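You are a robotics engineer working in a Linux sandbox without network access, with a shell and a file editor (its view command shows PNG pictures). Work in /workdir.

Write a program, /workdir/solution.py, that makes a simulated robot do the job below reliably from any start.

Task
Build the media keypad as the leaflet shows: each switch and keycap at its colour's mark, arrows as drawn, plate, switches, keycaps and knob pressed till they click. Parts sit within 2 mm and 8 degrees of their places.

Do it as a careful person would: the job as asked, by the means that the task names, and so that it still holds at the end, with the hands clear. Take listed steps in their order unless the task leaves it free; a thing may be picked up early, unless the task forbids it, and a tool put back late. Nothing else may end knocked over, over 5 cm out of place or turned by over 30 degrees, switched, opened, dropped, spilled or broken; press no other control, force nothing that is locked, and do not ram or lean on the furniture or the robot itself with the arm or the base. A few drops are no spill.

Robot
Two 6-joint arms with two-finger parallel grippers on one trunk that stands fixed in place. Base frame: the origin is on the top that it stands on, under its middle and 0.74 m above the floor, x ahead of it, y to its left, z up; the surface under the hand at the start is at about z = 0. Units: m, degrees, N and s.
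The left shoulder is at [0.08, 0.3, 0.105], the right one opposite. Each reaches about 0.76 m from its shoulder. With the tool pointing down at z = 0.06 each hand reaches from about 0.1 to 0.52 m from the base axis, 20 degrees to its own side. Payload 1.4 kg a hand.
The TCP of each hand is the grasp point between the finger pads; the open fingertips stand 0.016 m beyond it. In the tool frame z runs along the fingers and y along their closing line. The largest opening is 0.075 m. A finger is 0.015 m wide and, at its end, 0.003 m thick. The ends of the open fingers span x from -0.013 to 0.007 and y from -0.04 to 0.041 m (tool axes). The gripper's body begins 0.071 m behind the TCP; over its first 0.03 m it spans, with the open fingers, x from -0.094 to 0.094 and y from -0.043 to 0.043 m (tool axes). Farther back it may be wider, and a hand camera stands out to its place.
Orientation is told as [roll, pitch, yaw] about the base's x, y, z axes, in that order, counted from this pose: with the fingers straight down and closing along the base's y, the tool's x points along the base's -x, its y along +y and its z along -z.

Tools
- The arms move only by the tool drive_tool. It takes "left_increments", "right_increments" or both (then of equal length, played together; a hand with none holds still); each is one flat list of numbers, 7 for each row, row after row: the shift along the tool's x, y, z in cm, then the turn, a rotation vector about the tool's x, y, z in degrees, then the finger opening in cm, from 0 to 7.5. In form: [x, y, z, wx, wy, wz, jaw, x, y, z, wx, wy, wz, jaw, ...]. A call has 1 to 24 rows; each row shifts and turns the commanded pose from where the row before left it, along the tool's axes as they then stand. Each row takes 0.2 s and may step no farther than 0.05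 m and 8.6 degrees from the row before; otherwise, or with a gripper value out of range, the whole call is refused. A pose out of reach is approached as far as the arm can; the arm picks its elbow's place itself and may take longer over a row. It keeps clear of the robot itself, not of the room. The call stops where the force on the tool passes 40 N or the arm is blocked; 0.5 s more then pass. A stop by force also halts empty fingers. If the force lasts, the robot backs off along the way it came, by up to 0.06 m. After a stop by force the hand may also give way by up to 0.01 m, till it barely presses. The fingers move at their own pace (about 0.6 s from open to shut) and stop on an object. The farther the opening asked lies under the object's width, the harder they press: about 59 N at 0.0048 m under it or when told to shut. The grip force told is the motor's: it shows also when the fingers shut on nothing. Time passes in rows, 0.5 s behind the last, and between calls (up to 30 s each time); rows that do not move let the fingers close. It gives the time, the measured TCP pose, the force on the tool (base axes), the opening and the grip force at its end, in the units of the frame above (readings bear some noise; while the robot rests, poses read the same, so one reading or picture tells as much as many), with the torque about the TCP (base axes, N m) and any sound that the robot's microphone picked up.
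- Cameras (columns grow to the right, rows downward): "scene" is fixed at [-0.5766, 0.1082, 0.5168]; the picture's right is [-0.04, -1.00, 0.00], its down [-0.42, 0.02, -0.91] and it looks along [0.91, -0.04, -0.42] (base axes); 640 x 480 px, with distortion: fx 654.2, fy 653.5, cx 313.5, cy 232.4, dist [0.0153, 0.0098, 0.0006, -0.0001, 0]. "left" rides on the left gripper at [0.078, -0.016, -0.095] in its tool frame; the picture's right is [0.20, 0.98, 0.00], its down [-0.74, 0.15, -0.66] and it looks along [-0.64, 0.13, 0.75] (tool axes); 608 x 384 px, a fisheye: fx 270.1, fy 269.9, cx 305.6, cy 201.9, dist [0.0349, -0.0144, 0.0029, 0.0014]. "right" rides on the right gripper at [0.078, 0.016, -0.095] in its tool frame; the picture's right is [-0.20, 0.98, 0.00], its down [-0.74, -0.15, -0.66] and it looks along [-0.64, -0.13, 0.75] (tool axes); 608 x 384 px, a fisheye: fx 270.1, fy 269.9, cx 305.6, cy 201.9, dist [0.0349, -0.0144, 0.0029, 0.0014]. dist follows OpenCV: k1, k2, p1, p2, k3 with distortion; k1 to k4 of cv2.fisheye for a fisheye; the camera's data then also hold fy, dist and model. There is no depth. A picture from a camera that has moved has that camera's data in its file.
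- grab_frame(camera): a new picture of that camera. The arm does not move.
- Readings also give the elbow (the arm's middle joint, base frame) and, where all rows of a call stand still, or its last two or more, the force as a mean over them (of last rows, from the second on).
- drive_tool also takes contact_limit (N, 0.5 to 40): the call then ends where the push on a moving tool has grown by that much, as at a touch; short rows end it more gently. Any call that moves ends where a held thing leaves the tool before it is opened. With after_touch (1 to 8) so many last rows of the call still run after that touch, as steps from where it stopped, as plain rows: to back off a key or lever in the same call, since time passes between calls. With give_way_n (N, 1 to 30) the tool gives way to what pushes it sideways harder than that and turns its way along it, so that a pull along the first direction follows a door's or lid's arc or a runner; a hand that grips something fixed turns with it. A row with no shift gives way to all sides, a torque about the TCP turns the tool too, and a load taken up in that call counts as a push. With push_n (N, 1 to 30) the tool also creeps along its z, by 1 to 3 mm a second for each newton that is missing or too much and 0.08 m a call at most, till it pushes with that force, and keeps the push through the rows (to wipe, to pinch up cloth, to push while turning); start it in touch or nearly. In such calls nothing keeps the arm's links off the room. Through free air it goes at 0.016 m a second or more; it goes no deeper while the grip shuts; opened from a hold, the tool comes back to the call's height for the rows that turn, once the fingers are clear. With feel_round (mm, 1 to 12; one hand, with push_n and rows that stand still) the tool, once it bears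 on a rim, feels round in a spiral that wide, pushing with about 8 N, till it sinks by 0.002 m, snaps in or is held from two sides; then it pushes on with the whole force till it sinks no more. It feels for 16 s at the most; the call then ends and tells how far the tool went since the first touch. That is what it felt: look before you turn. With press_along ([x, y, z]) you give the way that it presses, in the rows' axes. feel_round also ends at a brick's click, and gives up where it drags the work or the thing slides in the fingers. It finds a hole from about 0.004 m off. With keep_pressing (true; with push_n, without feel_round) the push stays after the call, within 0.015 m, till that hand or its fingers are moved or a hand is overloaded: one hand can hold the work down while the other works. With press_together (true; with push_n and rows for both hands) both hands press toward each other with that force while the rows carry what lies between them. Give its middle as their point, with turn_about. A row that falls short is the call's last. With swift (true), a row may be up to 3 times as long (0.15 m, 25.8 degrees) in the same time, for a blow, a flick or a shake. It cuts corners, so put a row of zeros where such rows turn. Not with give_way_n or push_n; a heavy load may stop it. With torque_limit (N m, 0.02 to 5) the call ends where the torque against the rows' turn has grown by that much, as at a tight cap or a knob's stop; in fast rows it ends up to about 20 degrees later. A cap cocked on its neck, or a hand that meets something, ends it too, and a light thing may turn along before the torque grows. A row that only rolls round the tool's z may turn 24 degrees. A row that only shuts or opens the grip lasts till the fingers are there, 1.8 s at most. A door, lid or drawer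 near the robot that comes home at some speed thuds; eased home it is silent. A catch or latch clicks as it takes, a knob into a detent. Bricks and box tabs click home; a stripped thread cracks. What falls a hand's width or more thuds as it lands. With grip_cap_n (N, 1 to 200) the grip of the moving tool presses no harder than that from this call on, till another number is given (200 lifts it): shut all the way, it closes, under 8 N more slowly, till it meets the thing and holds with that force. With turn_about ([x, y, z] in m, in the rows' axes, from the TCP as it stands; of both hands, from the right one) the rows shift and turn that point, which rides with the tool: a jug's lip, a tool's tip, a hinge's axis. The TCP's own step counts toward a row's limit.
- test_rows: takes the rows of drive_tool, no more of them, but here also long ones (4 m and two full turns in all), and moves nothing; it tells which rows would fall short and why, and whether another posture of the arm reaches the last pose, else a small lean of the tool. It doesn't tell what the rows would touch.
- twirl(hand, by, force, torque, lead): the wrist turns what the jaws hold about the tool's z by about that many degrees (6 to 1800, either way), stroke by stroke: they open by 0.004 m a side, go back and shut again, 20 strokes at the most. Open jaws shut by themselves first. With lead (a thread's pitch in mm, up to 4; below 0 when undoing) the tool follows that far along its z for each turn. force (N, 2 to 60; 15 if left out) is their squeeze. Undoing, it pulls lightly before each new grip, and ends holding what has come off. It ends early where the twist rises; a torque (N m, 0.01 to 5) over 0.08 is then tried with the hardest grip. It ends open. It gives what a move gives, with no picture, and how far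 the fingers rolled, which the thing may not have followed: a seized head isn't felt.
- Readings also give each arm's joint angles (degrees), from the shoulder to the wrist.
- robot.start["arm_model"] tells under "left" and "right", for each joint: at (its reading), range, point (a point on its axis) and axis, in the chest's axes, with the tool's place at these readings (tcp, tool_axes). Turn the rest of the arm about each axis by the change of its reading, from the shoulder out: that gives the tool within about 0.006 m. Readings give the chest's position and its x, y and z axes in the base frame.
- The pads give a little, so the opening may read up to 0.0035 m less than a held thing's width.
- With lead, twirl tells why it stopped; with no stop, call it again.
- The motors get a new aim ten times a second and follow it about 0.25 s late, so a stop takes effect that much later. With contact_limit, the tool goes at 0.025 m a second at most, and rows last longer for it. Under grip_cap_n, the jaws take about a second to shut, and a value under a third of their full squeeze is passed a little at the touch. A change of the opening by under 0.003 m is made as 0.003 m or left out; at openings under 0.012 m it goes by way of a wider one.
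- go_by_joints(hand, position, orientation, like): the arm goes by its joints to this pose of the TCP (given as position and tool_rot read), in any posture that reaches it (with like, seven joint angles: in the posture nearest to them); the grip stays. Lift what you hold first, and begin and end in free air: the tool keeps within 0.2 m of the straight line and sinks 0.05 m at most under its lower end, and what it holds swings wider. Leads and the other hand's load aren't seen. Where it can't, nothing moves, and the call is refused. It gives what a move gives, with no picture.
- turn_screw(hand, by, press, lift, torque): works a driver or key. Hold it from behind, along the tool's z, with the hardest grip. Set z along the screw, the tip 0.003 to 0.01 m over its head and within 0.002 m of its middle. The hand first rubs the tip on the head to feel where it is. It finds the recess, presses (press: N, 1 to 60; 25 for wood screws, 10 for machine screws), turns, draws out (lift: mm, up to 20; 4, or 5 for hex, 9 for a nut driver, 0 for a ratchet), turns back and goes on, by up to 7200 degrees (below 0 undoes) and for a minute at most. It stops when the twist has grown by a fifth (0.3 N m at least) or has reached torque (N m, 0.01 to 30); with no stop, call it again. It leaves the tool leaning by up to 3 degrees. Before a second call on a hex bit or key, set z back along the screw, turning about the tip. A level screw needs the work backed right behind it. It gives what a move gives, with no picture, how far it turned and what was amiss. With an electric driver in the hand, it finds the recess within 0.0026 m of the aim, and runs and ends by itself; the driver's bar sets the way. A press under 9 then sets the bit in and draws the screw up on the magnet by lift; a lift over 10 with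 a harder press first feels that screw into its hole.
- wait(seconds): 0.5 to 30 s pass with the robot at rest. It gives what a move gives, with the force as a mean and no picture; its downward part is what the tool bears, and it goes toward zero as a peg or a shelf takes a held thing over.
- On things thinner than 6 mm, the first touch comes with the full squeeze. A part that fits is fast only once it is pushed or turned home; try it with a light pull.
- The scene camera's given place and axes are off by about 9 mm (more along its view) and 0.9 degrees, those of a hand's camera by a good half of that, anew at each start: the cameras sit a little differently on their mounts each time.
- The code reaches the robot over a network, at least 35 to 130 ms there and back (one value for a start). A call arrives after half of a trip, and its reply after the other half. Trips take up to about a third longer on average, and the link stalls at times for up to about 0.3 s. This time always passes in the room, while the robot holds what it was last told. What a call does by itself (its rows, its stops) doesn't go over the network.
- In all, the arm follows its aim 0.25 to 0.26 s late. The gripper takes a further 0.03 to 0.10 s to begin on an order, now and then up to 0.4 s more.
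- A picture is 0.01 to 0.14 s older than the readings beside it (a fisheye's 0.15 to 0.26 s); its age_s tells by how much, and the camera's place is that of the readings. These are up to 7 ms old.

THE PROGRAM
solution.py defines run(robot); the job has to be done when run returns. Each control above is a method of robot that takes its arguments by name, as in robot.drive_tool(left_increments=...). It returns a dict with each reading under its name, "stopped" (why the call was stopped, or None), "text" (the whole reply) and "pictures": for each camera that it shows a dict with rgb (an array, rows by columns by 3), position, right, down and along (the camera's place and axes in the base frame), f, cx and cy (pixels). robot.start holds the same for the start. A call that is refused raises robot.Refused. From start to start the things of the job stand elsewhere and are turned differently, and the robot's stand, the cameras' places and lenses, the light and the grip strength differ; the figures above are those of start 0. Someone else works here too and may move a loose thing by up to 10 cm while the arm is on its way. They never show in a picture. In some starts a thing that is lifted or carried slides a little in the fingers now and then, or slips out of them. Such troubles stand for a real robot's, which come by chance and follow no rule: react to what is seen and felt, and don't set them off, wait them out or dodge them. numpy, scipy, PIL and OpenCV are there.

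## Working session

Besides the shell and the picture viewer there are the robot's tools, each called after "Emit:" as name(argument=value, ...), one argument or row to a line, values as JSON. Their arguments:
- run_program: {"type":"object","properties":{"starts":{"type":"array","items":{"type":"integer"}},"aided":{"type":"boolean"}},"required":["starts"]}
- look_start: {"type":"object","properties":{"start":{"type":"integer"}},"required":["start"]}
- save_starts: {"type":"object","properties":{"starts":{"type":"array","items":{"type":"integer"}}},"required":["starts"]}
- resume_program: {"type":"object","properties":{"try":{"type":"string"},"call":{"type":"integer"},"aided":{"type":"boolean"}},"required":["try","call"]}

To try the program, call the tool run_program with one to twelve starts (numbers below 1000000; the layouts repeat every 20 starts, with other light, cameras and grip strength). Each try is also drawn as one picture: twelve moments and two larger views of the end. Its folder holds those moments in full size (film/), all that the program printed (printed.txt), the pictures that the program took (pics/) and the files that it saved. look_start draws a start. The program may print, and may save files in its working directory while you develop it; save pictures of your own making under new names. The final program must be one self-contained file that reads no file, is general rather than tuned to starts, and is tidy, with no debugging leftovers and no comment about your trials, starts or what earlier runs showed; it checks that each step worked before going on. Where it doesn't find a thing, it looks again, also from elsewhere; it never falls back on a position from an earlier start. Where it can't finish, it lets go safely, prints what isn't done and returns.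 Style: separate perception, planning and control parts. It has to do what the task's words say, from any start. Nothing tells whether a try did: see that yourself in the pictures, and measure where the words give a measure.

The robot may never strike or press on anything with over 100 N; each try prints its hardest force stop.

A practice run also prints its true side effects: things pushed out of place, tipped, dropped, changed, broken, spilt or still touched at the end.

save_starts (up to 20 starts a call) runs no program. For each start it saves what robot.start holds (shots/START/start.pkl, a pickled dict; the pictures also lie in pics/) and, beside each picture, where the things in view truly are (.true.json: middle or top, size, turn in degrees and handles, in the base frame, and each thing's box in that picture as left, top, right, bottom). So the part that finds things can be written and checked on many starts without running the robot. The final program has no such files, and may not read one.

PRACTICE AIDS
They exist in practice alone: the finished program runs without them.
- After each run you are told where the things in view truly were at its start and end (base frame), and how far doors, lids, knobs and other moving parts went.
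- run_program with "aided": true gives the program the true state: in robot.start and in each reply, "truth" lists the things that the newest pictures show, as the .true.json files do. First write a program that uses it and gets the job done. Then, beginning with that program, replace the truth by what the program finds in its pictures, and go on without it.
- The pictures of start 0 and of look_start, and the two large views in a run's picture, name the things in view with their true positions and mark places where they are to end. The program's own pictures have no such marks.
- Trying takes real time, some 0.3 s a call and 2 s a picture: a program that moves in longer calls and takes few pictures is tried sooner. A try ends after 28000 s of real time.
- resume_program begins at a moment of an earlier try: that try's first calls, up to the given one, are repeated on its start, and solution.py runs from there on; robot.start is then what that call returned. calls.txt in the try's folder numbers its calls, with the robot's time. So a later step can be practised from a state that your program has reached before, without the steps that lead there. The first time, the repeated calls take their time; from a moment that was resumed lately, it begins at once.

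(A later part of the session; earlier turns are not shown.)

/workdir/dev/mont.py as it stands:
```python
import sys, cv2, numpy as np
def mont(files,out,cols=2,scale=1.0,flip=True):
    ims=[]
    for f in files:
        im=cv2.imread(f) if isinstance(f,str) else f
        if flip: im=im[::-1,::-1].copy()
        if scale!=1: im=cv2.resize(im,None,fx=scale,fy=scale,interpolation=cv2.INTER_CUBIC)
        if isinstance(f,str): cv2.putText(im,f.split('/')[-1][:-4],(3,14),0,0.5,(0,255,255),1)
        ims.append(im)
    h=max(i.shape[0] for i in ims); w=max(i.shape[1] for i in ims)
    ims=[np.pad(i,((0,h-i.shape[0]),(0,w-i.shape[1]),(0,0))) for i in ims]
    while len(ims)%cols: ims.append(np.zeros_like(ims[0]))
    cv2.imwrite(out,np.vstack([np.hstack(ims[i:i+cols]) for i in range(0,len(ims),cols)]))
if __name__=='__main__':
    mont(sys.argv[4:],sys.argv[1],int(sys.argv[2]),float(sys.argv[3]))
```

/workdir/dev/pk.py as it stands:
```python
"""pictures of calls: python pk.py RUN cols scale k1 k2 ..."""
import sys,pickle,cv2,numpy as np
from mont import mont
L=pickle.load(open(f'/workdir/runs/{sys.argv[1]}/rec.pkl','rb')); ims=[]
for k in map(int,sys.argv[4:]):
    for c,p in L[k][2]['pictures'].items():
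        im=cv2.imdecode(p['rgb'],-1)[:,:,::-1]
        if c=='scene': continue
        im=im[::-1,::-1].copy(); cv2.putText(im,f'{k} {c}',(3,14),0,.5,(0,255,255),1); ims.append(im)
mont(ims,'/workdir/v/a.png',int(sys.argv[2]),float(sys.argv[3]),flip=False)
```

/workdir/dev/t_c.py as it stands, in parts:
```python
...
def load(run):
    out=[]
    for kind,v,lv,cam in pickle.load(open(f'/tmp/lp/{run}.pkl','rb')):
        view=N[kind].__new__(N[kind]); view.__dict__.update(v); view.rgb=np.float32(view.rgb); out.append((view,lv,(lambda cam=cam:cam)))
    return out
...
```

```bash
cd /workdir; cat src/e_sight.py
```

```text
# ======================================================================================
# Perception: spotting and recognising the parts
# ======================================================================================

VIVID = {"red": (0.45, 0.75), "yellow": (0.4, 0.7), "green": (0.12, 0.32), "blue": (0.17, 0.4), "purple": (0.15, 0.35)}
NEAR = 235.0    # how close a small part has to be to be recognised
PLAY = np.array([0.8, 0.8, 0, 0, 0, 0.5 * DEG])    # how far the board and the plate can lie off on the pins
SEEN_AS = {"board": "green", "brass": "yellow"}


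def tone_matches(rgb, table):
    """How well each colour matches each tone, from 0 to 1, given the table's brightness."""
    grey = rgb.mean(-1)
    chroma = (rgb - grey[..., None]) / (grey[..., None] + 10)
    strengths = chroma @ np.array([CHROMA[colour] for colour in COLOURS]).T
    matches = {colour: ramp(strengths[..., index], *VIVID[colour]) * (strengths.argmax(-1) == index)
               for index, colour in enumerate(COLOURS)}
    pale = 1 - sum(matches.values())
    matches.update(white=pale * ramp(grey / table, 0.75, 1.05), black=pale * ramp(grey / table, 0.6, 0.35), steel=pale)
    return matches | {tone: matches[colour] for tone, colour in SEEN_AS.items()}


@dataclass
class Blob:
    """A patch of one tone in a picture."""

    tone: str
    pixels: np.ndarray
    eye: np.ndarray
    ray: np.ndarray     # toward its middle, in the room's axes
    solid_angle: float
    backdrop: float     # the height of the known things behind it

    def at(self, height):
        return self.eye + self.ray * (height - self.eye[2]) / self.ray[2]

    @property
    def distance(self):
        return np.linalg.norm(self.at(10) - self.eye)

    @property
    def area(self):
        return self.solid_angle * self.distance ** 2


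class Look:
    """A picture at half size, sorted by colour, with what the robot and the known parts take up of it."""

    def __init__(self, view, camera, scene, robot_balls, leaflet):
        self.view, self.camera, self.scene, self.eye = view, camera, scene, camera[:3, 3]
        rgb = cv2.resize(view.rgb, None, fx=0.5, fy=0.5, interpolation=cv2.INTER_AREA)
        self.pixels = np.stack(np.indices(rgb.shape[:2])[::-1], -1) * 2 + 0.5
        rays = view.rays(self.pixels)
        self.rays = rays @ camera[:3, :3].T
        depth, self.tones, entry = (values.reshape(rgb.shape[:2]) for values in cast(scene, rays.reshape(-1, 3)))
        self.heights = np.where(entry > 0, self.eye[2] + depth * self.rays[..., 2], 0)
        self.taken = grown(binary_fill_holes(entry >= 0) & (entry != 0), 3)
        offsets, radii = robot_balls[:, :3] - self.eye, robot_balls[:, 3]
        robot = (self.rays @ offsets.T > np.sqrt(((offsets ** 2).sum(1) - radii ** 2).clip(1))).any(-1)
        self.outside_robot = view.shows(self.pixels) & ~grown(entry == 0, 2) & ~robot
        self.open = self.outside_robot & (self.rays[..., 2] < -0.42) & ~leaflet.hides(self.eye, self.rays)
        level = rgb[self.open & ~self.taken].reshape(-1, 3)
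        level = level if len(level) > 100 else rgb.reshape(-1, 3)
        saturation = np.ptp(level, axis=1) / (level.max(1) + 1)
        greys = level[saturation <= max(0.25, np.percentile(saturation, 10))]
        self.balance = greys.mean() / greys.mean(0)
        self.rgb = rgb * self.balance
        self.table = np.percentile((level * self.balance).max(1), 40)
        self.matches = tone_matches(self.rgb, self.table)

    def shown(self, points):
        """Whether the view to these points of the room is open, and their pixels at half size."""
        pixels = (self.view.project(apply(inverse(self.camera), points)) / 2).astype(int)
        columns, rows = np.moveaxis(pixels.clip(0, np.array(self.open.shape[::-1]) - 1), -1, 0)
        return self.open[rows, columns], (rows, columns)

    def covers(self, point, distance):
        return np.linalg.norm(point - self.eye) < distance and self.shown(ring(15, point[2], *point[:2], 6))[0].all()

    def blobs(self, tone):
        """The patches of a tone that no known part accounts for."""
        known = grown(np.isin(self.tones, [TONES.index(other) for other in TONES if SEEN_AS.get(other, other) == tone]), 3)
        if tone == "black":
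            known |= self.taken & np.isin(self.tones, [TONES.index("board"), NOTHING])
        mask = (self.matches[tone] > 0.5) & self.open & ~known
        count, labels = cv2.connectedComponents(np.uint8(grown(mask, 1)))
        members = [(labels == label) & mask for label in range(1, count)]
        return [Blob(tone, self.pixels[member], self.eye, unit(self.rays[member].mean(0)),
                     member.sum() * 4 / self.view.focal.prod(), np.median(self.heights[member])) for member in members]

    def labels(self):
        """What each pixel tells of the table."""
        brightness = self.rgb.max(-1) / self.table
        vivid = sum(self.matches[colour] for colour in COLOURS) > 0.5
        labels = np.where(vivid | (brightness < 0.62), Ground.CLUTTER, Ground.BARE)
        labels[self.taken] = Ground.UNSEEN
        return labels


def grown(mask, pixels):
    return cv2.dilate(np.uint8(mask), np.ones((2 * pixels + 1,) * 2, np.uint8)) > 0


class Patch:
    """The pixels around a blob, against which guesses of a part's pose are tried."""

    TELLING = [TONES.index("white"), TONES.index("steel")]

    def __init__(self, look, blob):
        self.look = look
        low, high = blob.pixels.min(0), blob.pixels.max(0)
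        border = min(20, 4 + 0.45 * (high - low).max())
        step = max(1, np.sqrt((high - low + 2 * border).prod() / 2000))
        pixels = np.stack(np.meshgrid(*(np.arange(a - border, b + border, step) for a, b in zip(low, high))), -1)
        colours = look.view.sample(pixels).clip(0).reshape(-1, 3) * look.balance
        pixels = pixels.reshape(-1, 2)
        self.rays = look.view.rays(pixels)
        self.cover = np.where(look.view.shows(pixels), cast(look.scene, self.rays)[0], 0)
        matches = tone_matches(colours, look.table)
        self.matches = np.array([matches.get(tone, np.zeros(len(colours))) for tone in TONES])
        outline = cv2.convexHull(np.float32(blob.pixels))
        self.own = matches[blob.tone] * np.array([cv2.pointPolygonTest(outline, tuple(pixel), True) > -3 for pixel in pixels])
        self.matches[NOTHING] = 1 - self.own
        self.main = np.array([SEEN_AS.get(tone, tone) == blob.tone for tone in TONES])

    def _tones(self, solids, frame):
        depth, tones, _ = cast([(solids, frame)], self.rays)
        return np.where(depth < self.cover, tones, NOTHING)

    def centred(self, solids, frame):
        """The pose shifted on the level so that the shape's main tone lies on the blob."""
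        shown = self.main[self._tones(solids, frame)]
        if not shown.any():
            return frame
        up = self.look.camera[2, :3]
        found, drawn = (ray * (frame[:3, 3] @ up + 10) / (ray @ up) for ray in (self.own @ self.rays, shown @ self.rays))
        return pose(found - drawn) @ frame

    def mismatch(self, solids, frame):
        """The pixels that disagree with a pose, as a share of the blob. Signs and stems count more."""
        tones = self._tones(solids, frame)
        wrong = 1 - self.matches[tones, np.arange(len(tones))]
        telling = np.isin(tones, self.TELLING) | (self.main[tones] & (self.matches[TONES.index("white")] > 0.5))
        return (wrong * (1 + 2 * telling)).sum() / max(self.own.sum(), 1)


def fitted(look, part, frame, shifts, turns):
    """Fits a part near a pose in the camera's frame, given how far off it may be in its own axes."""
    axes = twist_axes(frame[:3, :3])
    doubt = axes @ spread(shifts, turns) @ axes.T
    return Fit(look.view, part.solids, frame, doubt, look.scene, hunt(look.view, part.solids, frame, doubt, look.scene))


def recognise(look, blob, parts):
    """The part among these that a blob shows, lying on the table or on a known thing, with its fit; or None."""
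    patch, to_camera, guesses = Patch(look, blob), inverse(look.camera), []
    floors = (0, blob.backdrop - 2) if 12 < blob.backdrop < 45 else (0,)
    for part, floor in itertools.product(parts, floors):
        middle = (part.points.min(0) + part.points.max(0)) / 2 * (not part.large)
        for index, rest in enumerate(part.design.resting()[:2 if part.design.reversible else None]):
            for yaw in range(0, 360 // (1 if index else len(part.design.turns)), 15):
                frame = shift(z=floor) @ turn(Z, yaw) @ rest
                frame[:2, 3] += (blob.at(apply(frame, middle)[2]) - apply(frame, middle))[:2]
                frame = patch.centred(part.solids, to_camera @ frame)
                guesses.append((patch.mismatch(part.solids, frame) + 0.03 * bool(index), part, floor, frame))
    tried, results = [], []
    for _, part, floor, frame in sorted(guesses, key=lambda guess: guess[0]):
        if len(tried) < 7 and all(other is not part or gap(frame, before)[1] > 20 for other, before in tried):
            tried.append((part, frame))
            doubt = ((6, 4, 8), (4, 8, 6)) if part.large else ((2, 2, 5), 10) if floor else ((1.5, 1.5, 4), (3, 3, 8))
            fit = fitted(look, part, frame, *doubt)
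            results.append((patch.mismatch(part.solids, fit.pose) + 0.6 * (1 - fit.support), part, fit))
    results.sort(key=lambda result: result[0])
    note_guesses(look, blob, results)
    fault, part, fit = results[0]
    by_edges = fit.support > 0.85 and fit.length > (300 if part.large else 60)
    allowed = part.lenience + (0.65 if not by_edges else 1.4 if part.large else 1.0)
    return (part, fit) if fault < allowed and fit.support > max(0.6, part.design.clarity - part.lenience) else None


def arrow_scores(view, part, frame, others):
    """How well a keycap's top matches its arrow at each quarter turn; nothing where the top is hidden."""
    step = 0.5
    grid = np.stack([*np.mgrid[-14:15, -14:15] * step, np.full((29, 29), CAP_TOP)], -1)
    seen, distance = apply(frame, grid), np.linalg.norm(frame[:3, 3])
    hidden = cast(others, unit(seen[3:-3, 3:-3].reshape(-1, 3)))[0] < distance - 5
    facing = -unit(frame[:3, 3]) @ frame[:3, 2]
    if hidden.any() or facing < 0.35 or not view.shows(view.project(seen)).all():
        return np.zeros(4)
    top = np.float32(view.sample(view.project(seen)) @ contrast("white", part.design.tone))
    sign = np.isfinite(cast([(part.solids[1:], shift(z=1000))], unit(grid.reshape(-1, 3) + 1000 * Z))[0])
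    sign = cv2.GaussianBlur(np.float32(sign.reshape(29, 29)), (0, 0), distance / view.focal[0] / step)[3:-3, 3:-3]
    scores = [cv2.matchTemplate(top, np.rot90(sign, quarter).copy(), cv2.TM_CCOEFF_NORMED).max() for quarter in range(4)]
    note_arrow(part, distance, facing, scores)
    return np.array(scores) * facing * (130 / distance) ** 2


def recognise_by_marks(look, blobs, part):
    """The fit of a large part that is found by its pins or colour marks, or None."""
    marks = [(SEEN_AS.get(solid.tone, solid.tone), solid.centre) for solid in part.solids
             if solid.tone in HUES and solid.radius < 15]
    blobs = [blob for blob in blobs if 8 < blob.area < 600 and blob.distance < 400]
    pairs = [(blob, centre) for tone, centre in marks for blob in blobs if blob.tone == tone]
    eye, guesses = look.eye, []
    for (first, near), (second, far) in itertools.combinations(pairs, 2):
        seen, meant = second.at(far[2]) - first.at(near[2]), far - near
        if np.hypot(*meant[:2]) < 20 or not 0.85 < np.hypot(*seen[:2]) / np.hypot(*meant[:2]) < 1.2:
            continue
        frame = turn(Z, (np.arctan2(seen[1], seen[0]) - np.arctan2(meant[1], meant[0])) / DEG)
        frame[:3, 3] = eye + (first.at(near[2]) - eye) * np.hypot(*meant[:2]) / np.hypot(*seen[:2]) - frame[:3, :3] @ near
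        met = {}
        for blob, centre in pairs:
            miss = np.linalg.norm(np.cross(apply(frame, centre) - eye, blob.ray))
            met[id(blob)] = max(met.get(id(blob), 0), ramp(miss, 10, 2))
        guesses.append((sum(met.values()), frame))
    for score, frame in sorted(guesses, key=lambda guess: -guess[0])[:3]:
        if score > 2.4:
            fit = fitted(look, part, inverse(look.camera) @ frame, (4, 4, 8), (3, 2, 3))
            note_guesses(look, None, [(score, part, fit)])
            if fit.support > 0.6 and fit.length > 120:
                return fit
    return None


class Ground:
    """A map of the table that tells where it is bare and where something lies."""

    CELL, CORNER, SHAPE = 2.0, np.array([-300, -760]), (560, 760)
    UNSEEN, BARE, CLUTTER = range(3)

    def __init__(self):
        self.points = np.stack([*(np.indices(self.SHAPE) * self.CELL + self.CORNER[:, None, None]), np.zeros(self.SHAPE)], -1)
        self.labels = np.full(self.SHAPE, self.UNSEEN, np.uint8)
        self.distance = np.full(self.SHAPE, 560.0)

    def cells(self, points):
        cells = ((points[..., :2] - self.CORNER) / self.CELL + 0.5).astype(int).clip(0, np.array(self.SHAPE) - 1)
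        return cells[..., 0], cells[..., 1]

    def update(self, look):
        """Takes over what a picture shows from about as near as any before it."""
        distance = np.linalg.norm(self.points - look.eye, axis=-1)
        cells = np.nonzero(distance < self.distance + 40)
        shown, pixels = look.shown(self.points[cells])
        labels = look.labels()[pixels]
        told = shown & ((labels != self.UNSEEN) | (self.labels[cells] != self.BARE))
        cells, labels = (cells[0][told], cells[1][told]), labels[told]
        self.labels[cells] = labels
        self.distance[cells] = np.where(labels == self.UNSEEN, 560, distance[cells])


class Leaflet:
    """The leaflet on its stand, found as a sheet that is brighter than what lies around it in every picture.

    Its frame lies in the middle of its foot, with x toward the back.
    """

    HALF, HEIGHT, DEPTH, LEAN = 210, 265, 190, 0.5

    def __init__(self):
        self.frame, self.pictures = None, []
        profile = ((0, 0), (self.LEAN * self.HEIGHT, self.HEIGHT), (self.DEPTH, 0))
        self.solid = Solid("white", [(x, y, z) for x, z in profile for y in (-self.HALF - 10, self.HALF + 10)], step=None)

    def gather(self, view, usable, camera):
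        """Keeps a picture's brightness at half size, with a function that tells the camera's pose and its doubt."""
        red = cv2.resize(view.rgb[..., 0], None, fx=0.5, fy=0.5, interpolation=cv2.INTER_AREA)
        self.pictures.append((view, np.where(usable, np.log(cv2.medianBlur(red, 3) + 10), np.nan), camera))

    def _scores(self, places, reach):
        """How well the pictures show the sheet's border at each place, given as x, y and yaw."""
        slope = np.array([self.LEAN, 0, 1]) * self.HEIGHT
        border = [(y * Y, -X, unit(slope)) for y in np.linspace(-0.9, 0.9, 8) * self.HALF]
        border += [(slope + y * Y, unit(slope), -unit(slope)) for y in np.linspace(-0.8, 0.8, 4) * self.HALF]
        border += [(share * slope + side * self.HALF * Y, side * Y, -side * Y)
< truncated lines 276-283 >
...ct(points @ frame[:3, :3].T + frame[:3, 3])) / 2
            levels = cv2.remap(level, pixels[..., 0], pixels[..., 1], cv2.INTER_NEAREST, borderValue=np.nan)
            scores += np.nansum(((levels[:, 1::2] - levels[:, ::2]) / 0.4).clip(-1, 1), axis=1) / (1 + doubt ** 2)
        return scores

    def locate(self):
        """Tries places all over the table that face the robot, then closes in on the best."""
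        random = np.random.default_rng(2)
        back, side, yaw = random.uniform((250, -550, -70), (700, 550, 70), (30000, 3)).T
        middles = (back + 1j * side) * np.exp(1j * yaw * DEG)
        places = np.c_[middles.real, middles.imag, yaw]
        places = places[np.argsort(-self._scores(places, 35))[:400]]
        for reach in (30, 25, 20, 16, 14, 12):
            steps = reach * np.array([0.45, 0.45, 0.12]) * random.standard_normal((16, *places.shape))
            tried = places + steps * np.sign(np.arange(16))[:, None, None]
            scores = self._scores(tried.reshape(-1, 3), reach).reshape(16, -1)
            places = tried[scores.argmax(0), np.arange(len(places))][np.argsort(-scores.max(0))[:8 * reach]]
        self.frame = shift(*places[0, :2]) @ turn(Z, places[0, 2])
        note_leaflet(self, scores.max())

    def hides(self, eye, rays):
        if self.frame is None:
            return np.zeros(rays.shape[:-1], bool)
        depth = self.solid.depth(apply(inverse(self.frame), eye), rays.reshape(-1, 3) @ self.frame[:3, :3])
        return np.isfinite(depth).reshape(rays.shape[:-1])

    def intrusion(self, points):
        """How far points reach into the leaflet, or into the unknown room behind it; negative outside."""
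        if self.frame is None:
            return np.full(points.shape[:-1], -np.inf)
        x, y, z = np.moveaxis(apply(inverse(self.frame), points), -1, 0)
        return np.maximum(np.min([x - self.LEAN * z, self.HALF + 10 - np.abs(y), self.HEIGHT - z], axis=0), x - self.DEPTH)


class Sight:
    """Takes pictures and keeps the belief, the map and the list of unexplained blobs up to date."""

    def __init__(self, belief, hands, parts, scene):
        self.belief, self.hands, self.parts = belief, hands, parts
        self.keypad, self.mounted = parts[0], {}
        self.ground, self.sightings = Ground(), []
        self.leaflet = Leaflet()
        self.leaflet.gather(SceneView(scene), True, lambda: (camera_pose(scene), 0.9))
        self.table_points = [np.zeros(2), *(hand.chain.foot[:2] for hand in hands)]

    def known(self):
        return [part for part in self.parts if part.frame is not None]

    def held_by(self, hand):
        return next((part for part in self.parts if part.holder is hand), None)

    def seat(self, part):
        """A part's place in the keypad. The plate, once it is on, tells where the windows are."""
        seat = shift(*part.design.seat)
        plate = self.parts[2]
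        return self.mounted[plate] @ inverse(shift(*plate.design.seat)) @ seat if plate in self.mounted else seat

    def sitting(self, part):
        """The nearest of a part's seats, and its pose in the frame of that seat."""
        seats = [self.seat(part) @ turn(Z, yaw) for yaw in part.design.turns]
        in_keypad = inverse(self.keypad.pose) @ part.pose
        seat = min(seats, key=lambda seat: gap(seat, in_keypad)[1])
        return seat, inverse(seat) @ in_keypad

    def is_seated(self, part, margin):
        """Whether a part that is not held stands in its seat, within so many mm at its far ends."""
        ends = np.c_[PINS, np.zeros(3)] if part.large else ring(11, 0, sides=4)
        misses = np.abs(apply(self.sitting(part)[1], ends) - ends)
        return not part.holder and (misses < margin + (part.design.sunk - 0.5) / 2 * Z).all()

    def lose(self, part):
        """Notes that a part has slipped from the fingers. From just over its seat it may have dropped into it."""
        seat, sitting = self.sitting(part) if self.keypad.frame is not None else (None, shift(z=np.inf))
        part.forget()
        if np.hypot(*sitting[:2, 3]) < 4 and sitting[2, 3] < part.design.rim + 10:
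            part.put(self.keypad.pose @ seat @ shift(z=1), spread(2, 2 if part.large else 8))

    def mount(self, part):
        """Enters a part as mounted. A large one keeps the bit of play with which it was last seen."""
        seat, sitting = self.sitting(part)
        play = twist_between(np.eye(4), sitting).clip(-PLAY, PLAY)
        self.mounted[part] = frame = moved(seat, play * part.large)
        self.keypad.take_on(part, frame)
        part.forget()

    def _learn(self, hand, located, fit, floor):
        guess, jacobian = relative(hand.riding(hand.seat, hand.seat_block), located)
        soften = np.linalg.inv(np.eye(6) + fit.information @ floor)
        gradient = fit.gradient + fit.information @ twist_between(guess, fit.pose)
        self.belief.learn(jacobian, soften @ fit.information, soften @ gradient)

    def fit_fingers(self, hand, view):
        located = (hand.pose, hand.jacobian())
        guess, jacobian = relative(hand.riding(hand.seat, hand.seat_block), located)
        doubt, floor = self.belief.doubt(jacobian), spread(0.1, 0.05)
        fit = Fit(view, hand.fingers, guess, doubt + floor, start=hunt(view, hand.fingers, guess, doubt))
        if fit.support > 0.6:
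            self._learn(hand, located, fit, floor)

    def _scene(self, hand, parts):
        to_camera = inverse(hand.camera)
        return [(hand.fingers, inverse(hand.seat))] + [(part.solids, to_camera @ part.pose) for part in parts]

    def visible(self, hand, tools, points):
        """The share of some points that would show from each tool pose, past the fingers and what they hold."""
        seen = apply(np.linalg.inv(tools @ hand.seat), points)
        scene = self._scene(hand, [part for part in self.parts if part.holder is hand])
        free = np.isinf(cast(scene, unit(seen).reshape(-1, 3))[0]).reshape(seen.shape[:2])
        return (free & hand.view.shows(hand.view.project(seen))).mean(1)

    @staticmethod
    def _floor(part):
        """What no fit of a part can tell, since its shape is known only so well."""
        return spread(0.15, 0.1) if part.large else spread(0.3, 1)

    def follow(self, hand, view, part):
        """Fits one part where it is believed to be, or close by. Gives None where too little of it would show."""
        guess, jacobian = relative(hand.riding(hand.seat, hand.seat_block), part.located())
        if np.linalg.norm(guess[:3, 3]) > (420 if part.large else 260):
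            return None
        if not view.shows(view.project(guess[:3, 3]), -60 if part.large else 8):
            return None
        floor, own = self._floor(part), jacobian[:, part.block]
        others = self._scene(hand, [other for other in self.known() if other is not part
                                    and gap(other.pose, part.pose)[0] < 40 + other.radius + part.radius])
        solids, best, choice = (part.holder and part.design.matt) or part.solids, 0.57, None
        for rarity, frame, leeway in part.alternatives():
            if best > 0.95 - rarity:
                break
            start, doubt = guess @ inverse(part.frame) @ frame, self.belief.doubt(jacobian) + own @ leeway @ own.T
            fit = Fit(view, solids, start, doubt + floor, others, hunt(view, solids, start, doubt, others))
            enough = fit.length > (150 if part.large else 30)
            if not enough and not rarity:
                return None
            drift = twist_between(start, fit.pose)
            surprise = drift @ np.linalg.solve(doubt + floor, drift)
            score = fit.support - rarity - max(0, surprise - 12) / 100
            note_fit(hand, view, part, fit, surprise, rarity)
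            if enough and score > best and not (part.holder and part.strays(hand.seat @ fit.pose)):
                best, choice = score, (frame, leeway, fit)
        if not choice:
            return False
        part.frame, leeway, fit = choice
        self.belief.loosen(part.block, leeway)
        self._learn(hand, part.located(), fit, floor)
        if part.has_arrow:
            part.vote(arrow_scores(view, part, fit.pose, others))
        return True

    def _register(self, hand, part, fit):
        """Enters a part that was just recognised, with what is likely of how it lies."""
        frame = hand.camera @ fit.pose
        rest = min(part.design.resting(), key=lambda rest: np.linalg.norm(rest[2, :3] - frame[2, :3]))
        lowest = apply(frame, part.points)[:, 2].min()
        if part is self.keypad:
            height, height_doubt, lean_doubt = 0, 0.2, 0.2
        elif part.large or lowest > 10:
            height, height_doubt, lean_doubt = lowest, 10, 8
        else:
            height, height_doubt, lean_doubt = 1.5, 2, 3
        frame[:3, :3] = spin(np.cross(frame[:3, :3] @ rest[2, :3], Z)) @ frame[:3, :3]
        frame[2, 3] = rest[2, 3] + height
        part.put(frame, spread((40, 40, height_doubt), (lean_doubt, lean_doubt, 20)))
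        self._learn(hand, part.located(), fit, self._floor(part))
        self.table_points.append(part.pose[:2, 3])
        for other in self.known():
            if part.large and other is not part and other.design.tone == part.design.tone and not other.holder:
                if (np.abs(apply(inverse(part.pose), other.pose[:3, 3]))[:2] < part.points.max(0)[:2]).all():
                    other.forget()
        self.sightings = [blob for blob in self.sightings if blob.tone != part.design.tone
                          or np.linalg.norm(blob.at(10) - part.pose[:3, 3]) > part.radius + 5]
        note_found(part)

    def _look(self, hand, view):
        balls = [np.linspace((0, 0, 0, 50), (0, 0, 70, 45), 3), np.linspace((0, 0, 100, 32), (-80, 0, 500, 32), 20)]
        for other in self.hands:
            links = [other.chain.foot, *other.chain.skeleton(other.joints), other.pose[:3, 3]][:3 if other is hand else None]
            balls += [np.linspace((*start, 55), (*end, 55), 9) for start, end in zip(links, links[1:])]
        near = [part for part in self.known() if gap(part.pose, hand.camera)[0] < 650]
        return Look(view, hand.camera, self._scene(hand, near), np.vstack(balls), self.leaflet)

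    def survey(self, hand, view, wanted=()):
        """Makes the most of a picture. A wanted part that should show and does not is forgotten."""
        for part in sorted(self.known(), key=lambda part: (not part.holder, not part.large, part not in wanted)):
            if self.follow(hand, view, part) is False and part in wanted:
                part.forget()
        look = self._look(hand, view)
        for part in self.parts[:3]:
            if part.frame is None and part not in self.mounted and self._find_large(hand, look, part):
                look = self._look(hand, view)
        self.ground.update(look)
        self.sightings = [blob for blob in self.sightings if blob.eye is look.eye or not look.covers(blob.at(10), NEAR)]
        blobs = self._small_blobs(look)
        found = [blob for blob in blobs if blob.distance < NEAR and self._find_small(hand, look, blob)]
        if found:
            self.ground.update(self._look(hand, view))
        self.sightings += [blob for blob in blobs if all(blob is not other for other in found)]
        return look

    def overlook(self, hand, view):
        """The same for a wide view with empty fingers, which also serves to place the camera and the leaflet."""
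        self.fit_fingers(hand, view)
        look, joints = self.survey(hand, view), hand.joints
        self.leaflet.gather(view, look.outside_robot & ~look.taken, lambda: (hand.tools_at(joints) @ hand.seat, hand.doubt()))

    def _find_large(self, hand, look, part):
        blobs = [blob for blob in look.blobs(part.design.tone) if blob.area > 1200]
        self.sightings += blobs
        if part.design.tone in COLOURS:
            results = (recognise(look, blob, [part]) for blob in blobs if blob.area > 3500 and blob.distance < 380)
            fit = next((result[1] for result in results if result), None)
        else:
            fit = recognise_by_marks(look, [blob for colour in COLOURS for blob in look.blobs(colour)], part)
        if fit:
            self._register(hand, part, fit)
        return bool(fit)

    @staticmethod
    def _small_blobs(look):
        return [blob for tone in (*COLOURS, "black") for blob in look.blobs(tone)
                if (150 if tone == "black" else 45) < blob.area < 900]

    def _alike(self, tone):
        """The small parts of a tone that still lie about."""
        return [part for part in self.parts[3:] if part.design.tone == tone and part not in self.mounted and not part.holder]

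    def _find_small(self, hand, look, blob):
        alike = self._alike(blob.tone)
        part, fit = (alike and recognise(look, blob, alike)) or (None, None)
        if part:
            self._register(hand, part, fit)
        return bool(part)

    def confirm(self, hand, view, part):
        """Recognises a small part anew from close by, and corrects a wrong first impression."""
        frame, part.frame = part.frame, None
        look = self._look(hand, view)
        part.frame = frame
        middle = apply(frame, part.points.mean(0))
        blobs = [blob for blob in self._small_blobs(look)
                 if blob.tone == part.design.tone and np.linalg.norm(np.cross(middle - blob.eye, blob.ray)) < 10]
        if blobs:
            largest = max(blobs, key=lambda blob: blob.area)
            found, fit = recognise(look, largest, self._alike(part.design.tone)) or (None, None)
            same = [frame @ turn(Z, yaw) @ turn(X, roll)
                    for yaw in {*part.design.turns, 90, 180, 270} for roll in {0, 180 * part.design.reversible}]
            if found and (found is not part or min(gap(other, look.camera @ fit.pose)[1] for other in same) > 20):
                part.forget()
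                self._register(hand, found, fit)

    def outside(self, points):
        """How far points lie outside the stretch of table that the robot and the parts have been seen on."""
        sides = ConvexHull(self.table_points).equations
        return (points[..., :2] @ sides[:, :2].T + sides[:, 2]).max(-1).clip(0)

    def bare_spots(self, room, count, radius):
        """Points well apart on bare table among the parts, nearest first to where both arms work best."""
        bare = np.uint8((self.ground.labels == Ground.BARE) & (room.tops == 0))
        roomy = cv2.distanceTransform(bare, cv2.DIST_L2, 3) * Ground.CELL > radius
        points = self.ground.points[::5, ::5][roomy[::5, ::5]]
        spots = []
        for point in sorted(points[self.outside(points) < 30], key=lambda point: np.hypot(point[0] - 300, point[1] / 2)):
            if len(spots) < count and all(np.linalg.norm(point - spot) > 45 for spot in spots):
                spots.append(point)
        return spots
```

```bash
cd /workdir; cat src/d_belief.py
```

```text
# ======================================================================================
# Perception: what is believed about the arms and the parts
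# ======================================================================================


def tool_pose(position, angles):
    return pose(position, Rotation.from_euler("xyz", angles, degrees=True).as_matrix() @ POINTING_DOWN)


def read_pose(reply, side):
    return tool_pose(np.array(reply[side + "_position"]) * 1000, reply[side + "_tool_rot"])


def read_joints(reply, side, chain):
    """The joint readings, sharpened by the pose reading since both are rounded."""
    joints = np.delete(reply[side + "_joint angles"], 2)
    slopes, trust = chain.slopes(joints), np.linalg.inv(spread(0.06, 0.04))
    miss = twist_between(chain.tool(joints), read_pose(reply, side))
    return joints + np.linalg.solve(slopes.T @ trust @ slopes + np.eye(6) / 0.03 ** 2, slopes.T @ trust @ miss)


class Belief:
    """One Kalman filter over the arms' errors and the parts' poses. Each member owns a block of it."""

    def __init__(self):
        self.members = []
        self.covariance = np.zeros((0, 0))

    def join(self, member, covariance):
        size = len(self.covariance)
        member.block = np.arange(size, size + len(covariance))
        self.members.append(member)
        self.covariance = np.pad(self.covariance, (0, len(covariance)))
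        self.loosen(member.block, covariance)

    def blank(self):
        return np.zeros((6, len(self.covariance)))

    def loosen(self, block, covariance):
        self.covariance[np.ix_(block, block)] += covariance

    def replace(self, block, jacobian, covariance):
        """Makes a block a linear function of the whole state, plus noise."""
        change = np.eye(len(self.covariance))
        change[block] = jacobian
        self.covariance = change @ self.covariance @ change.T
        self.loosen(block, covariance)

    def doubt(self, jacobian):
        return jacobian @ self.covariance @ jacobian.T

    def learn(self, jacobian, information, gradient):
        """Takes in a measurement of jacobian @ state, given as information and information @ miss."""
        gain = self.covariance @ jacobian.T @ np.linalg.inv(np.eye(len(jacobian)) + information @ self.doubt(jacobian))
        change = gain @ gradient
        self.covariance = self.covariance - gain @ information @ jacobian @ self.covariance
        self.covariance = (self.covariance + self.covariance.T) / 2
        for member in self.members:
            member.correct(change[member.block])


class Hand:
    """Where a hand and its camera truly are, given what the motors read.

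    Its state is an offset and a gain for each joint, the play of the swivel, the twist of the
    arm's foot, a wobble for what these leave unexplained near the present posture, and the
    camera's seat on the tool.
    """

    USUAL = np.array([0, 40, 90, 55, 90, 0.0])
    WOBBLE = spread(0.5, 0.15)
    PLAY = 0.15

    def __init__(self, belief, side, start):
        self.belief, self.side, self.chain = belief, side, Chain(side)
        self.joints = read_joints(start, side, self.chain)
        self.opening = start[side + "_grip_width"] * 1000
        self.fingers = fingers_shape(self.opening)
        picture = start["pictures"][side]
        self.view = View(picture)
        self.seat = inverse(read_pose(start, side)) @ camera_pose(picture)
        self.errors = np.r_[0, 0.6, np.zeros(10), self.PLAY, np.zeros(4), -0.6 * DEG, 0]
        self.wobble = np.zeros(6)
        self.slack = 0.0
        joint_doubt = np.diag(np.r_[1, 0.5, 0.5, 2.5, 2, 2.5, np.full(6, 0.004), 0.02] ** 2)
        belief.join(self, block_diag(joint_doubt, spread(40, 0.6), self.WOBBLE, spread(5, 0.35)))
        self.wobble_block, self.seat_block = self.block[19:25], self.block[25:]
        self._anchor()

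    def _anchor(self):
        """However the joints err, the fingertips start out within some millimetres of where they are read."""
        information = np.eye(3) / 3 ** 2
        miss = twist_between(self.pose, self.chain.tool(self.joints))[:3]
        self.belief.learn(self.jacobian()[:3], information, information @ miss)

    def correct(self, change):
        self.errors += change[:19]
        self.wobble += change[19:25]
        self.seat = moved(self.seat, change[25:])

    def read(self, reply):
        before, self.joints = self.joints, read_joints(reply, self.side, self.chain)
        opening = reply[self.side + "_grip_width"] * 1000
        if abs(opening - self.opening) > 0.15:
            self.opening, self.fingers = opening, fingers_shape(opening)
        distance, angle = gap(self.chain.tool(before), self.chain.tool(self.joints))
        if distance > 0.25 or angle > 0.15:
            self.slack = np.clip(self.slack - (self.joints[0] - before[0]) / self.PLAY, -1, 1)
            keep = np.exp(-0.03 - distance / 200 - angle / 60)
            self.wobble *= keep
            fade = self.belief.blank()
            fade[:, self.wobble_block] = keep * np.eye(6)
            self.belief.replace(self.wobble_block, fade, (1 - keep ** 2) * self.WOBBLE)

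    def _foot_error(self, errors):
        return moved(pose(self.chain.foot), errors[13:]) @ pose(-self.chain.foot)

    def _true_joints(self, joints, errors):
        return joints + errors[:6] + errors[6:12] * (joints - self.USUAL)

    def _true_pose(self, joints, errors):
        joints = self._true_joints(joints, errors)
        joints[0] += errors[12] * self.slack
        return moved(self._foot_error(errors) @ self.chain.tool(joints), self.wobble)

    @property
    def pose(self):
        return self._true_pose(self.joints, self.errors)

    @property
    def camera(self):
        return self.pose @ self.seat

    def tools_at(self, joints):
        """Where the tool would truly be at these readings."""
        return self._foot_error(self.errors) @ self.chain.tool(self._true_joints(joints, self.errors))

    def joints_for(self, tools):
        """What the joints should read for the tool to be truly at a pose."""
        joints = self.chain.joints(inverse(self._foot_error(self.errors)) @ tools)
        return self.USUAL + (joints - self.errors[:6] - self.USUAL) / (1 + self.errors[6:12])

    def joints_near(self, tool, point, free=(0, 1, 2, 3, 4, 5)):
        """The same for a pose close by. With four free joints, only a point's place and the yaw are met."""
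        joints, free = self.joints.copy(), list(free)
        rows = [0, 1, 2, 5] if len(free) == 4 else slice(None)
        for _ in range(3):
            miss = twist_between(self._true_pose(joints, self.errors) @ pose(point), tool @ pose(point))
            joints[free] += np.linalg.solve(self.chain.slopes(joints, point)[rows][:, free], miss[rows])
        return joints

    def jacobian(self):
        """The tool's twist per change of the state."""
        here, jacobian = self.pose, self.belief.blank()
        for index, nudge in zip(self.block, 1e-4 * np.eye(19)):
            jacobian[:, index] = twist_between(here, self._true_pose(self.joints, self.errors + nudge)) / 1e-4
        jacobian[:, self.wobble_block] = np.eye(6)
        return jacobian

    def doubt(self):
        """By how many degrees the tool may be turned from where it is believed to point."""
        return np.sqrt(np.diag(self.belief.doubt(self.jacobian()))[3:].mean()) / DEG

    def riding(self, frame, block):
        """Pose and Jacobian in the room of a frame that rides on the tool."""
        tool = self.pose
        jacobian = carried_twist(tool[:3, :3] @ frame[:3, 3]) @ self.jacobian()
        jacobian[:, block] = twist_axes(tool[:3, :3])
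        return tool @ frame, jacobian


def relative(base, other):
    """Pose and Jacobian of one frame in another, from those of both in the room."""
    (base_pose, base_jacobian), (other_pose, other_jacobian) = base, other
    difference = other_jacobian - carried_twist(other_pose[:3, 3] - base_pose[:3, 3]) @ base_jacobian
    return inverse(base_pose) @ other_pose, twist_axes(base_pose[:3, :3].T) @ difference


class Part:
    """A part of the keypad. Its frame is told in the room, or in the tool of the hand that holds it."""

    def __init__(self, belief, design):
        self.belief, self.design, self.name = belief, design, design.name
        self.frame = self.holder = self.pinch = self.last_seen = None
        self.solids = design.solids
        self.points = np.vstack([solid.vertices for solid in self.solids])
        self.radius = np.linalg.norm(self.points, axis=1).max()
        self.large = self.radius > 50
        self.has_arrow = not self.large and len(design.turns) == 1
        self.votes = np.zeros(4)    # for the quarter turns at which its arrow may point
        self.lenience = 0.0         # how much worse than usual a picture may match it and still be taken for it
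        self.tampings = 0
        self.tumbled = False        # whether it has had to be found anew after it was held
        belief.join(self, np.zeros((6, 6)))

    def correct(self, change):
        if self.frame is not None:
            self.frame = moved(self.frame, change)

    @property
    def pose(self):
        return self.holder.pose @ self.frame if self.holder else self.frame

    def contour(self):
        """A coarse grid of points over the box around it."""
        spans = zip(self.points.min(0), self.points.max(0))
        return np.array(list(itertools.product(*(np.linspace(low, high, int((high - low) / 25) + 2) for low, high in spans))))

    def located(self):
        if self.holder:
            return self.holder.riding(self.frame, self.block)
        jacobian = self.belief.blank()
        jacobian[:, self.block] = np.eye(6)
        return self.frame, jacobian

    def alternatives(self):
        """How it may have moved since it was last seen, the usual first: each a rarity, a frame and a covariance."""
        if not self.holder:
            yield 0, self.frame, np.zeros((6, 6))
            yield 0.13, self.frame, spread((3, 3, 1), (0.5, 0.5, 2) if self.large else (4, 4, 8))
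            if self.large:
                yield 0.22, self.frame, spread((14, 14, 3), (1, 1, 5))
            return
        swings = () if self.design.matt else ((0.2, -15), (0.2, 15), (0.22, -30), (0.22, 30))
        for rarity, angle in ((0, 0), (0.13, 0), *swings):
            frame = shift(*TIP) @ turn(Y, angle) @ shift(*-TIP) @ self.frame
            slide = spread((1.8, 0.3, 1.8), (1.5, 6, 1.5)) if rarity else spread((0.15, 0.03, 0.15), (0.1, 0.5, 0.1))
            pivot = carried_twist(frame[:3, 3] - TIP)
            yield rarity, frame, pivot @ slide @ pivot.T

    def strays(self, frame):
        """Whether a frame in the tool would have the part too far from where it was pinched to be still held."""
        return np.linalg.norm(apply(frame, self.pinch) - TIP) > 5 + self.radius / 8

    def put(self, frame, covariance):
        self.frame, self.holder, self.votes, self.tumbled = frame, None, np.zeros(4), self.pinch is not None
        self.belief.replace(self.block, self.belief.blank(), covariance)

    def _retell(self, change):
        self.frame = self.frame @ change
        if self.holder:
            self.pinch = apply(inverse(change), self.pinch)

    def vote(self, scores):
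        """Turns the frame to where most pictures so far have shown the arrow."""
        self.votes += scores
        best = self.votes.argmax()
        self.votes = np.roll(self.votes, -best)
        self._retell(turn(Z, 90 * best))

    def reverse(self):
        """Takes what was believed to be its top for its bottom."""
        self._retell(shift(z=self.points[:, 2].max()) @ turn(X, 180))

    def pass_to(self, hand, covariance):
        """Tells the part in another hand's frame, or in the room's."""
        place = self.located()
        self.frame, jacobian = relative((hand.pose, hand.jacobian()), place) if hand else place
        self.holder = hand
        self.belief.replace(self.block, jacobian, covariance)

    def grip(self, hand, grasp):
        """Passes the part to a hand whose pads have centred it and squared it up."""
        self.pass_to(hand, spread((0.4, 2, 0.4), (2, 2, 4)))
        self.pinch, self.tampings = apply(grasp, TIP), 0
        miss = twist_between(self.frame, inverse(grasp))
        miss[1] = -apply(self.frame, self.pinch)[1]
        jacobian = self.belief.blank()
        jacobian[:, self.block] = np.eye(6)
        jacobian[1, self.block] = carried_twist(self.frame[:3, :3] @ self.pinch)[1]
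        information = np.diag([0, 1 / 0.3, 0, 1 / (1.5 * DEG), 0, 1 / DEG]) ** 2
        self.belief.learn(jacobian, information, information @ miss)

    def loosen(self, shifts, turns):
        self.belief.loosen(self.block, spread(shifts, turns))

    def forget(self):
        self.last_seen, self.frame, self.holder = self.pose[:3, 3], None, None

    def take_on(self, part, frame):
        """Makes a mounted part a piece of this one. A large part covers what lies below, except the pins."""
        if part.large:
            self.solids = [solid.placed(np.eye(4), solid.step if solid.tone == "brass" else None) for solid in self.solids]
        self.solids = self.solids + [solid.placed(frame, solid.step) for solid in part.solids]
```

```bash
cd /workdir/dev; cat > t_a.py <<'E'
import pickle,numpy as np
L=pickle.load(open('/workdir/runs/026_start140/rec.pkl','rb'))
for k in range(142,226):
    name,kw,d=L[k]
    T={t['name']:t for t in d.get('truth') or []}
    if name=='grab_frame':
        print(k,[(n,np.round(np.array(T[n]['centre'])*1000,1).tolist(),T[n]['yaw'],T[n].get('tilt')) for n in ('red key switch','switch plate','keypad case') if n in T])
print(np.array(L[176][1]['left_increments']).reshape(-1,7))
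print(L[176][2]['text'])
print(L[219][2]['text'])
E
python t_a.py; python pk.py 026_start140 3 1 163 167 170 173 180 185
```

```text
142 [('red key switch', [372.0, -48.0, 9.0], 75.0, 0), ('switch plate', [371.0, 94.0, 19.0], -58.0, 0), ('keypad case', [371.0, 94.0, 12.0], -58.0, 0)]
147 [('red key switch', [372.0, -48.0, 9.0], 75.0, 0), ('switch plate', [371.0, 94.0, 19.0], -58.0, 0), ('keypad case', [371.0, 94.0, 12.0], -58.0, 0)]
150 [('red key switch', [372.0, -48.0, 9.0], 75.0, 0), ('switch plate', [371.0, 94.0, 19.0], -58.0, 0), ('keypad case', [371.0, 94.0, 12.0], -58.0, 0)]
153 [('red key switch', [372.0, -48.0, 9.0], 75.0, 0), ('switch plate', [371.0, 94.0, 19.0], -58.0, 0), ('keypad case', [371.0, 94.0, 12.0], -58.0, 0)]
163 [('red key switch', [373.0, -49.0, 47.0], 75.0, 1), ('switch plate', [371.0, 94.0, 19.0], -58.0, 0), ('keypad case', [371.0, 94.0, 12.0], -58.0, 0)]
167 [('red key switch', [337.0, 146.0, 63.0], -58.0, 5), ('switch plate', [371.0, 94.0, 19.0], -58.0, 0), ('keypad case', [371.0, 94.0, 12.0], -58.0, 0)]
170 [('red key switch', [337.0, 150.0, 43.0], -58.0, 4), ('switch plate', [371.0, 94.0, 19.0], -58.0, 0), ('keypad case', [371.0, 94.0, 12.0], -58.0, 0)]
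173 [('red key switch', [338.0, 148.0, 34.0], -58.0, 3), ('switch plate', [371.0, 94.0, 19.0], -58.0, 0), ('keypad case', [371.0, 94.0, 12.0], -58.0, 0)]
180 [('red key switch', [338.0, 148.0, 26.0], -58.0, 24), ('switch plate', [372.0, 94.0, 20.0], -58.0, 0), ('keypad case', [372.0, 94.0, 12.0], -58.0, 0)]
185 [('red key switch', [338.0, 148.0, 26.0], -58.0, 24), ('switch plate', [372.0, 94.0, 20.0], -58.0, 0), ('keypad case', [372.0, 94.0, 12.0], -58.0, 0)]
189 [('red key switch', [338.0, 148.0, 26.0], -58.0, 24), ('switch plate', [372.0, 94.0, 20.0], -58.0, 0), ('keypad case', [372.0, 94.0, 12.0], -58.0, 0)]
193 [('red key switch', [338.0, 148.0, 26.0], -58.0, 24), ('switch plate', [372.0, 94.0, 20.0], -58.0, 0), ('keypad case', [372.0, 94.0, 12.0], -58.0, 0)]
197 [('red key switch', [338.0, 148.0, 26.0], -58.0, 24), ('switch plate', [372.0, 94.0, 20.0], -58.0, 0), ('keypad case', [372.0, 94.0, 12.0], -58.0, 0)]
203 [('red key switch', [338.0, 148.0, 26.0], -58.0, 24), ('switch plate', [372.0, 94.0, 20.0], -58.0, 0), ('keypad case', [372.0, 94.0, 12.0], -58.0, 0)]
206 [('red key switch', [338.0, 148.0, 26.0], -58.0, 24), ('switch plate', [372.0, 94.0, 20.0], -58.0, 0), ('keypad case', [372.0, 94.0, 12.0], -58.0, 0)]
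209 [('red key switch', [338.0, 148.0, 26.0], -58.0, 26), ('switch plate', [372.0, 94.0, 20.0], -58.0, 0), ('keypad case', [372.0, 94.0, 12.0], -58.0, 0)]
223 [('red key switch', [375.0, 199.0, 8.0], 17.0, 99), ('switch plate', [374.0, 95.0, 23.0], -57.0, 3), ('keypad case', [372.0, 94.0, 12.0], -58.0, 0)]
[[ 0.02 -0.01  0.13  0.12  0.22  0.01  0.  ]
 [ 0.02 -0.01  0.13  0.11  0.21  0.    0.  ]
 [ 0.03 -0.02  0.2   0.17  0.35  0.01  0.  ]
 [ 0.03 -0.02  0.2   0.18  0.34  0.01  0.  ]
 [ 0.03 -0.02  0.2   0.18  0.35  0.    0.  ]
 [ 0.03 -0.02  0.21  0.17  0.34  0.01  0.  ]
 [ 0.04 -0.02  0.2   0.18  0.35  0.    0.  ]]
time: 229.3
left_position: [0.3396, 0.1417, 0.0535]
left_tool_rot: [0.8, 0.4, -60.9]
left_contact_force: [1.2, -0.4, 1.5]
left_torque: [-0.05, 0.04, -0.02]
left_grip_width: 0.0
left_gripper_force: 44.5
left_joint angles: [33.6, 20.9, 0.0, 96.3, 62.8, 90.9, -27.3]
left_elbow: [0.155, 0.237, 0.3518]
right_position: [0.2084, -0.2995, 0.1509]
right_tool_rot: [0.0, -3.6, -0.1]
right_contact_force: [0.9, -1.2, 0.1]
right_torque: [0.01, 0.03, 0.03]
right_grip_width: 0.075
right_gripper_force: 0.1
right_joint angles: [0.2, -20.3, 0.0, 114.7, 82.0, 90.0, 0.2]
right_elbow: [-0.0118, -0.2999, 0.353]
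left joints allow a turn about the tool's z of: [90.0, -150.0]
chest position: [0.0002, -0.0001, 0.1049]
chest axes: [[1.0, 0.0, 0.0], [0.0, 1.0, 0.0], [0.0, 0.0, 1.0]]
heard: pop
stops so far: 1, the hardest at 40 N
stopped in row 5 (left hand): the force on the tool passed its limit at 40 N (the readings are from after the stop); the commanded pose is now the measured one
time: 281.6
left_position: [0.335, 0.1372, 0.0821]
left_tool_rot: [-2.5, 22.8, -152.0]
left_contact_force: [-0.4, -0.2, -1.6]
left_torque: [-0.03, 0.0, -0.01]
left_grip_width: 0.0
left_gripper_force: 45.7
left_joint angles: [49.6, 5.0, 0.0, 116.2, 56.3, 112.8, -102.3]
left_elbow: [0.088, 0.267, 0.3681]
right_position: [0.2083, -0.2994, 0.151]
right_tool_rot: [0.0, -3.6, -0.1]
right_contact_force: [-0.9, -0.2, 0.6]
right_torque: [0.04, 0.02, 0.0]
right_grip_width: 0.075
right_gripper_force: 0.1
right_joint angles: [0.2, -20.3, 0.0, 114.7, 82.0, 90.0, 0.3]
right_elbow: [-0.0118, -0.2999, 0.353]
left joints allow a turn about the tool's z of: [10.0, -230.0]
chest position: [0.0002, -0.0001, 0.1049]
chest axes: [[1.0, 0.0, 0.0], [0.0, 1.0, 0.0], [0.0, 0.0, 1.0]]
stops so far: 1, the hardest at 40 N
stopped in row 5 (left hand): the held thing left the tool; the commanded pose is now the measured one
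```

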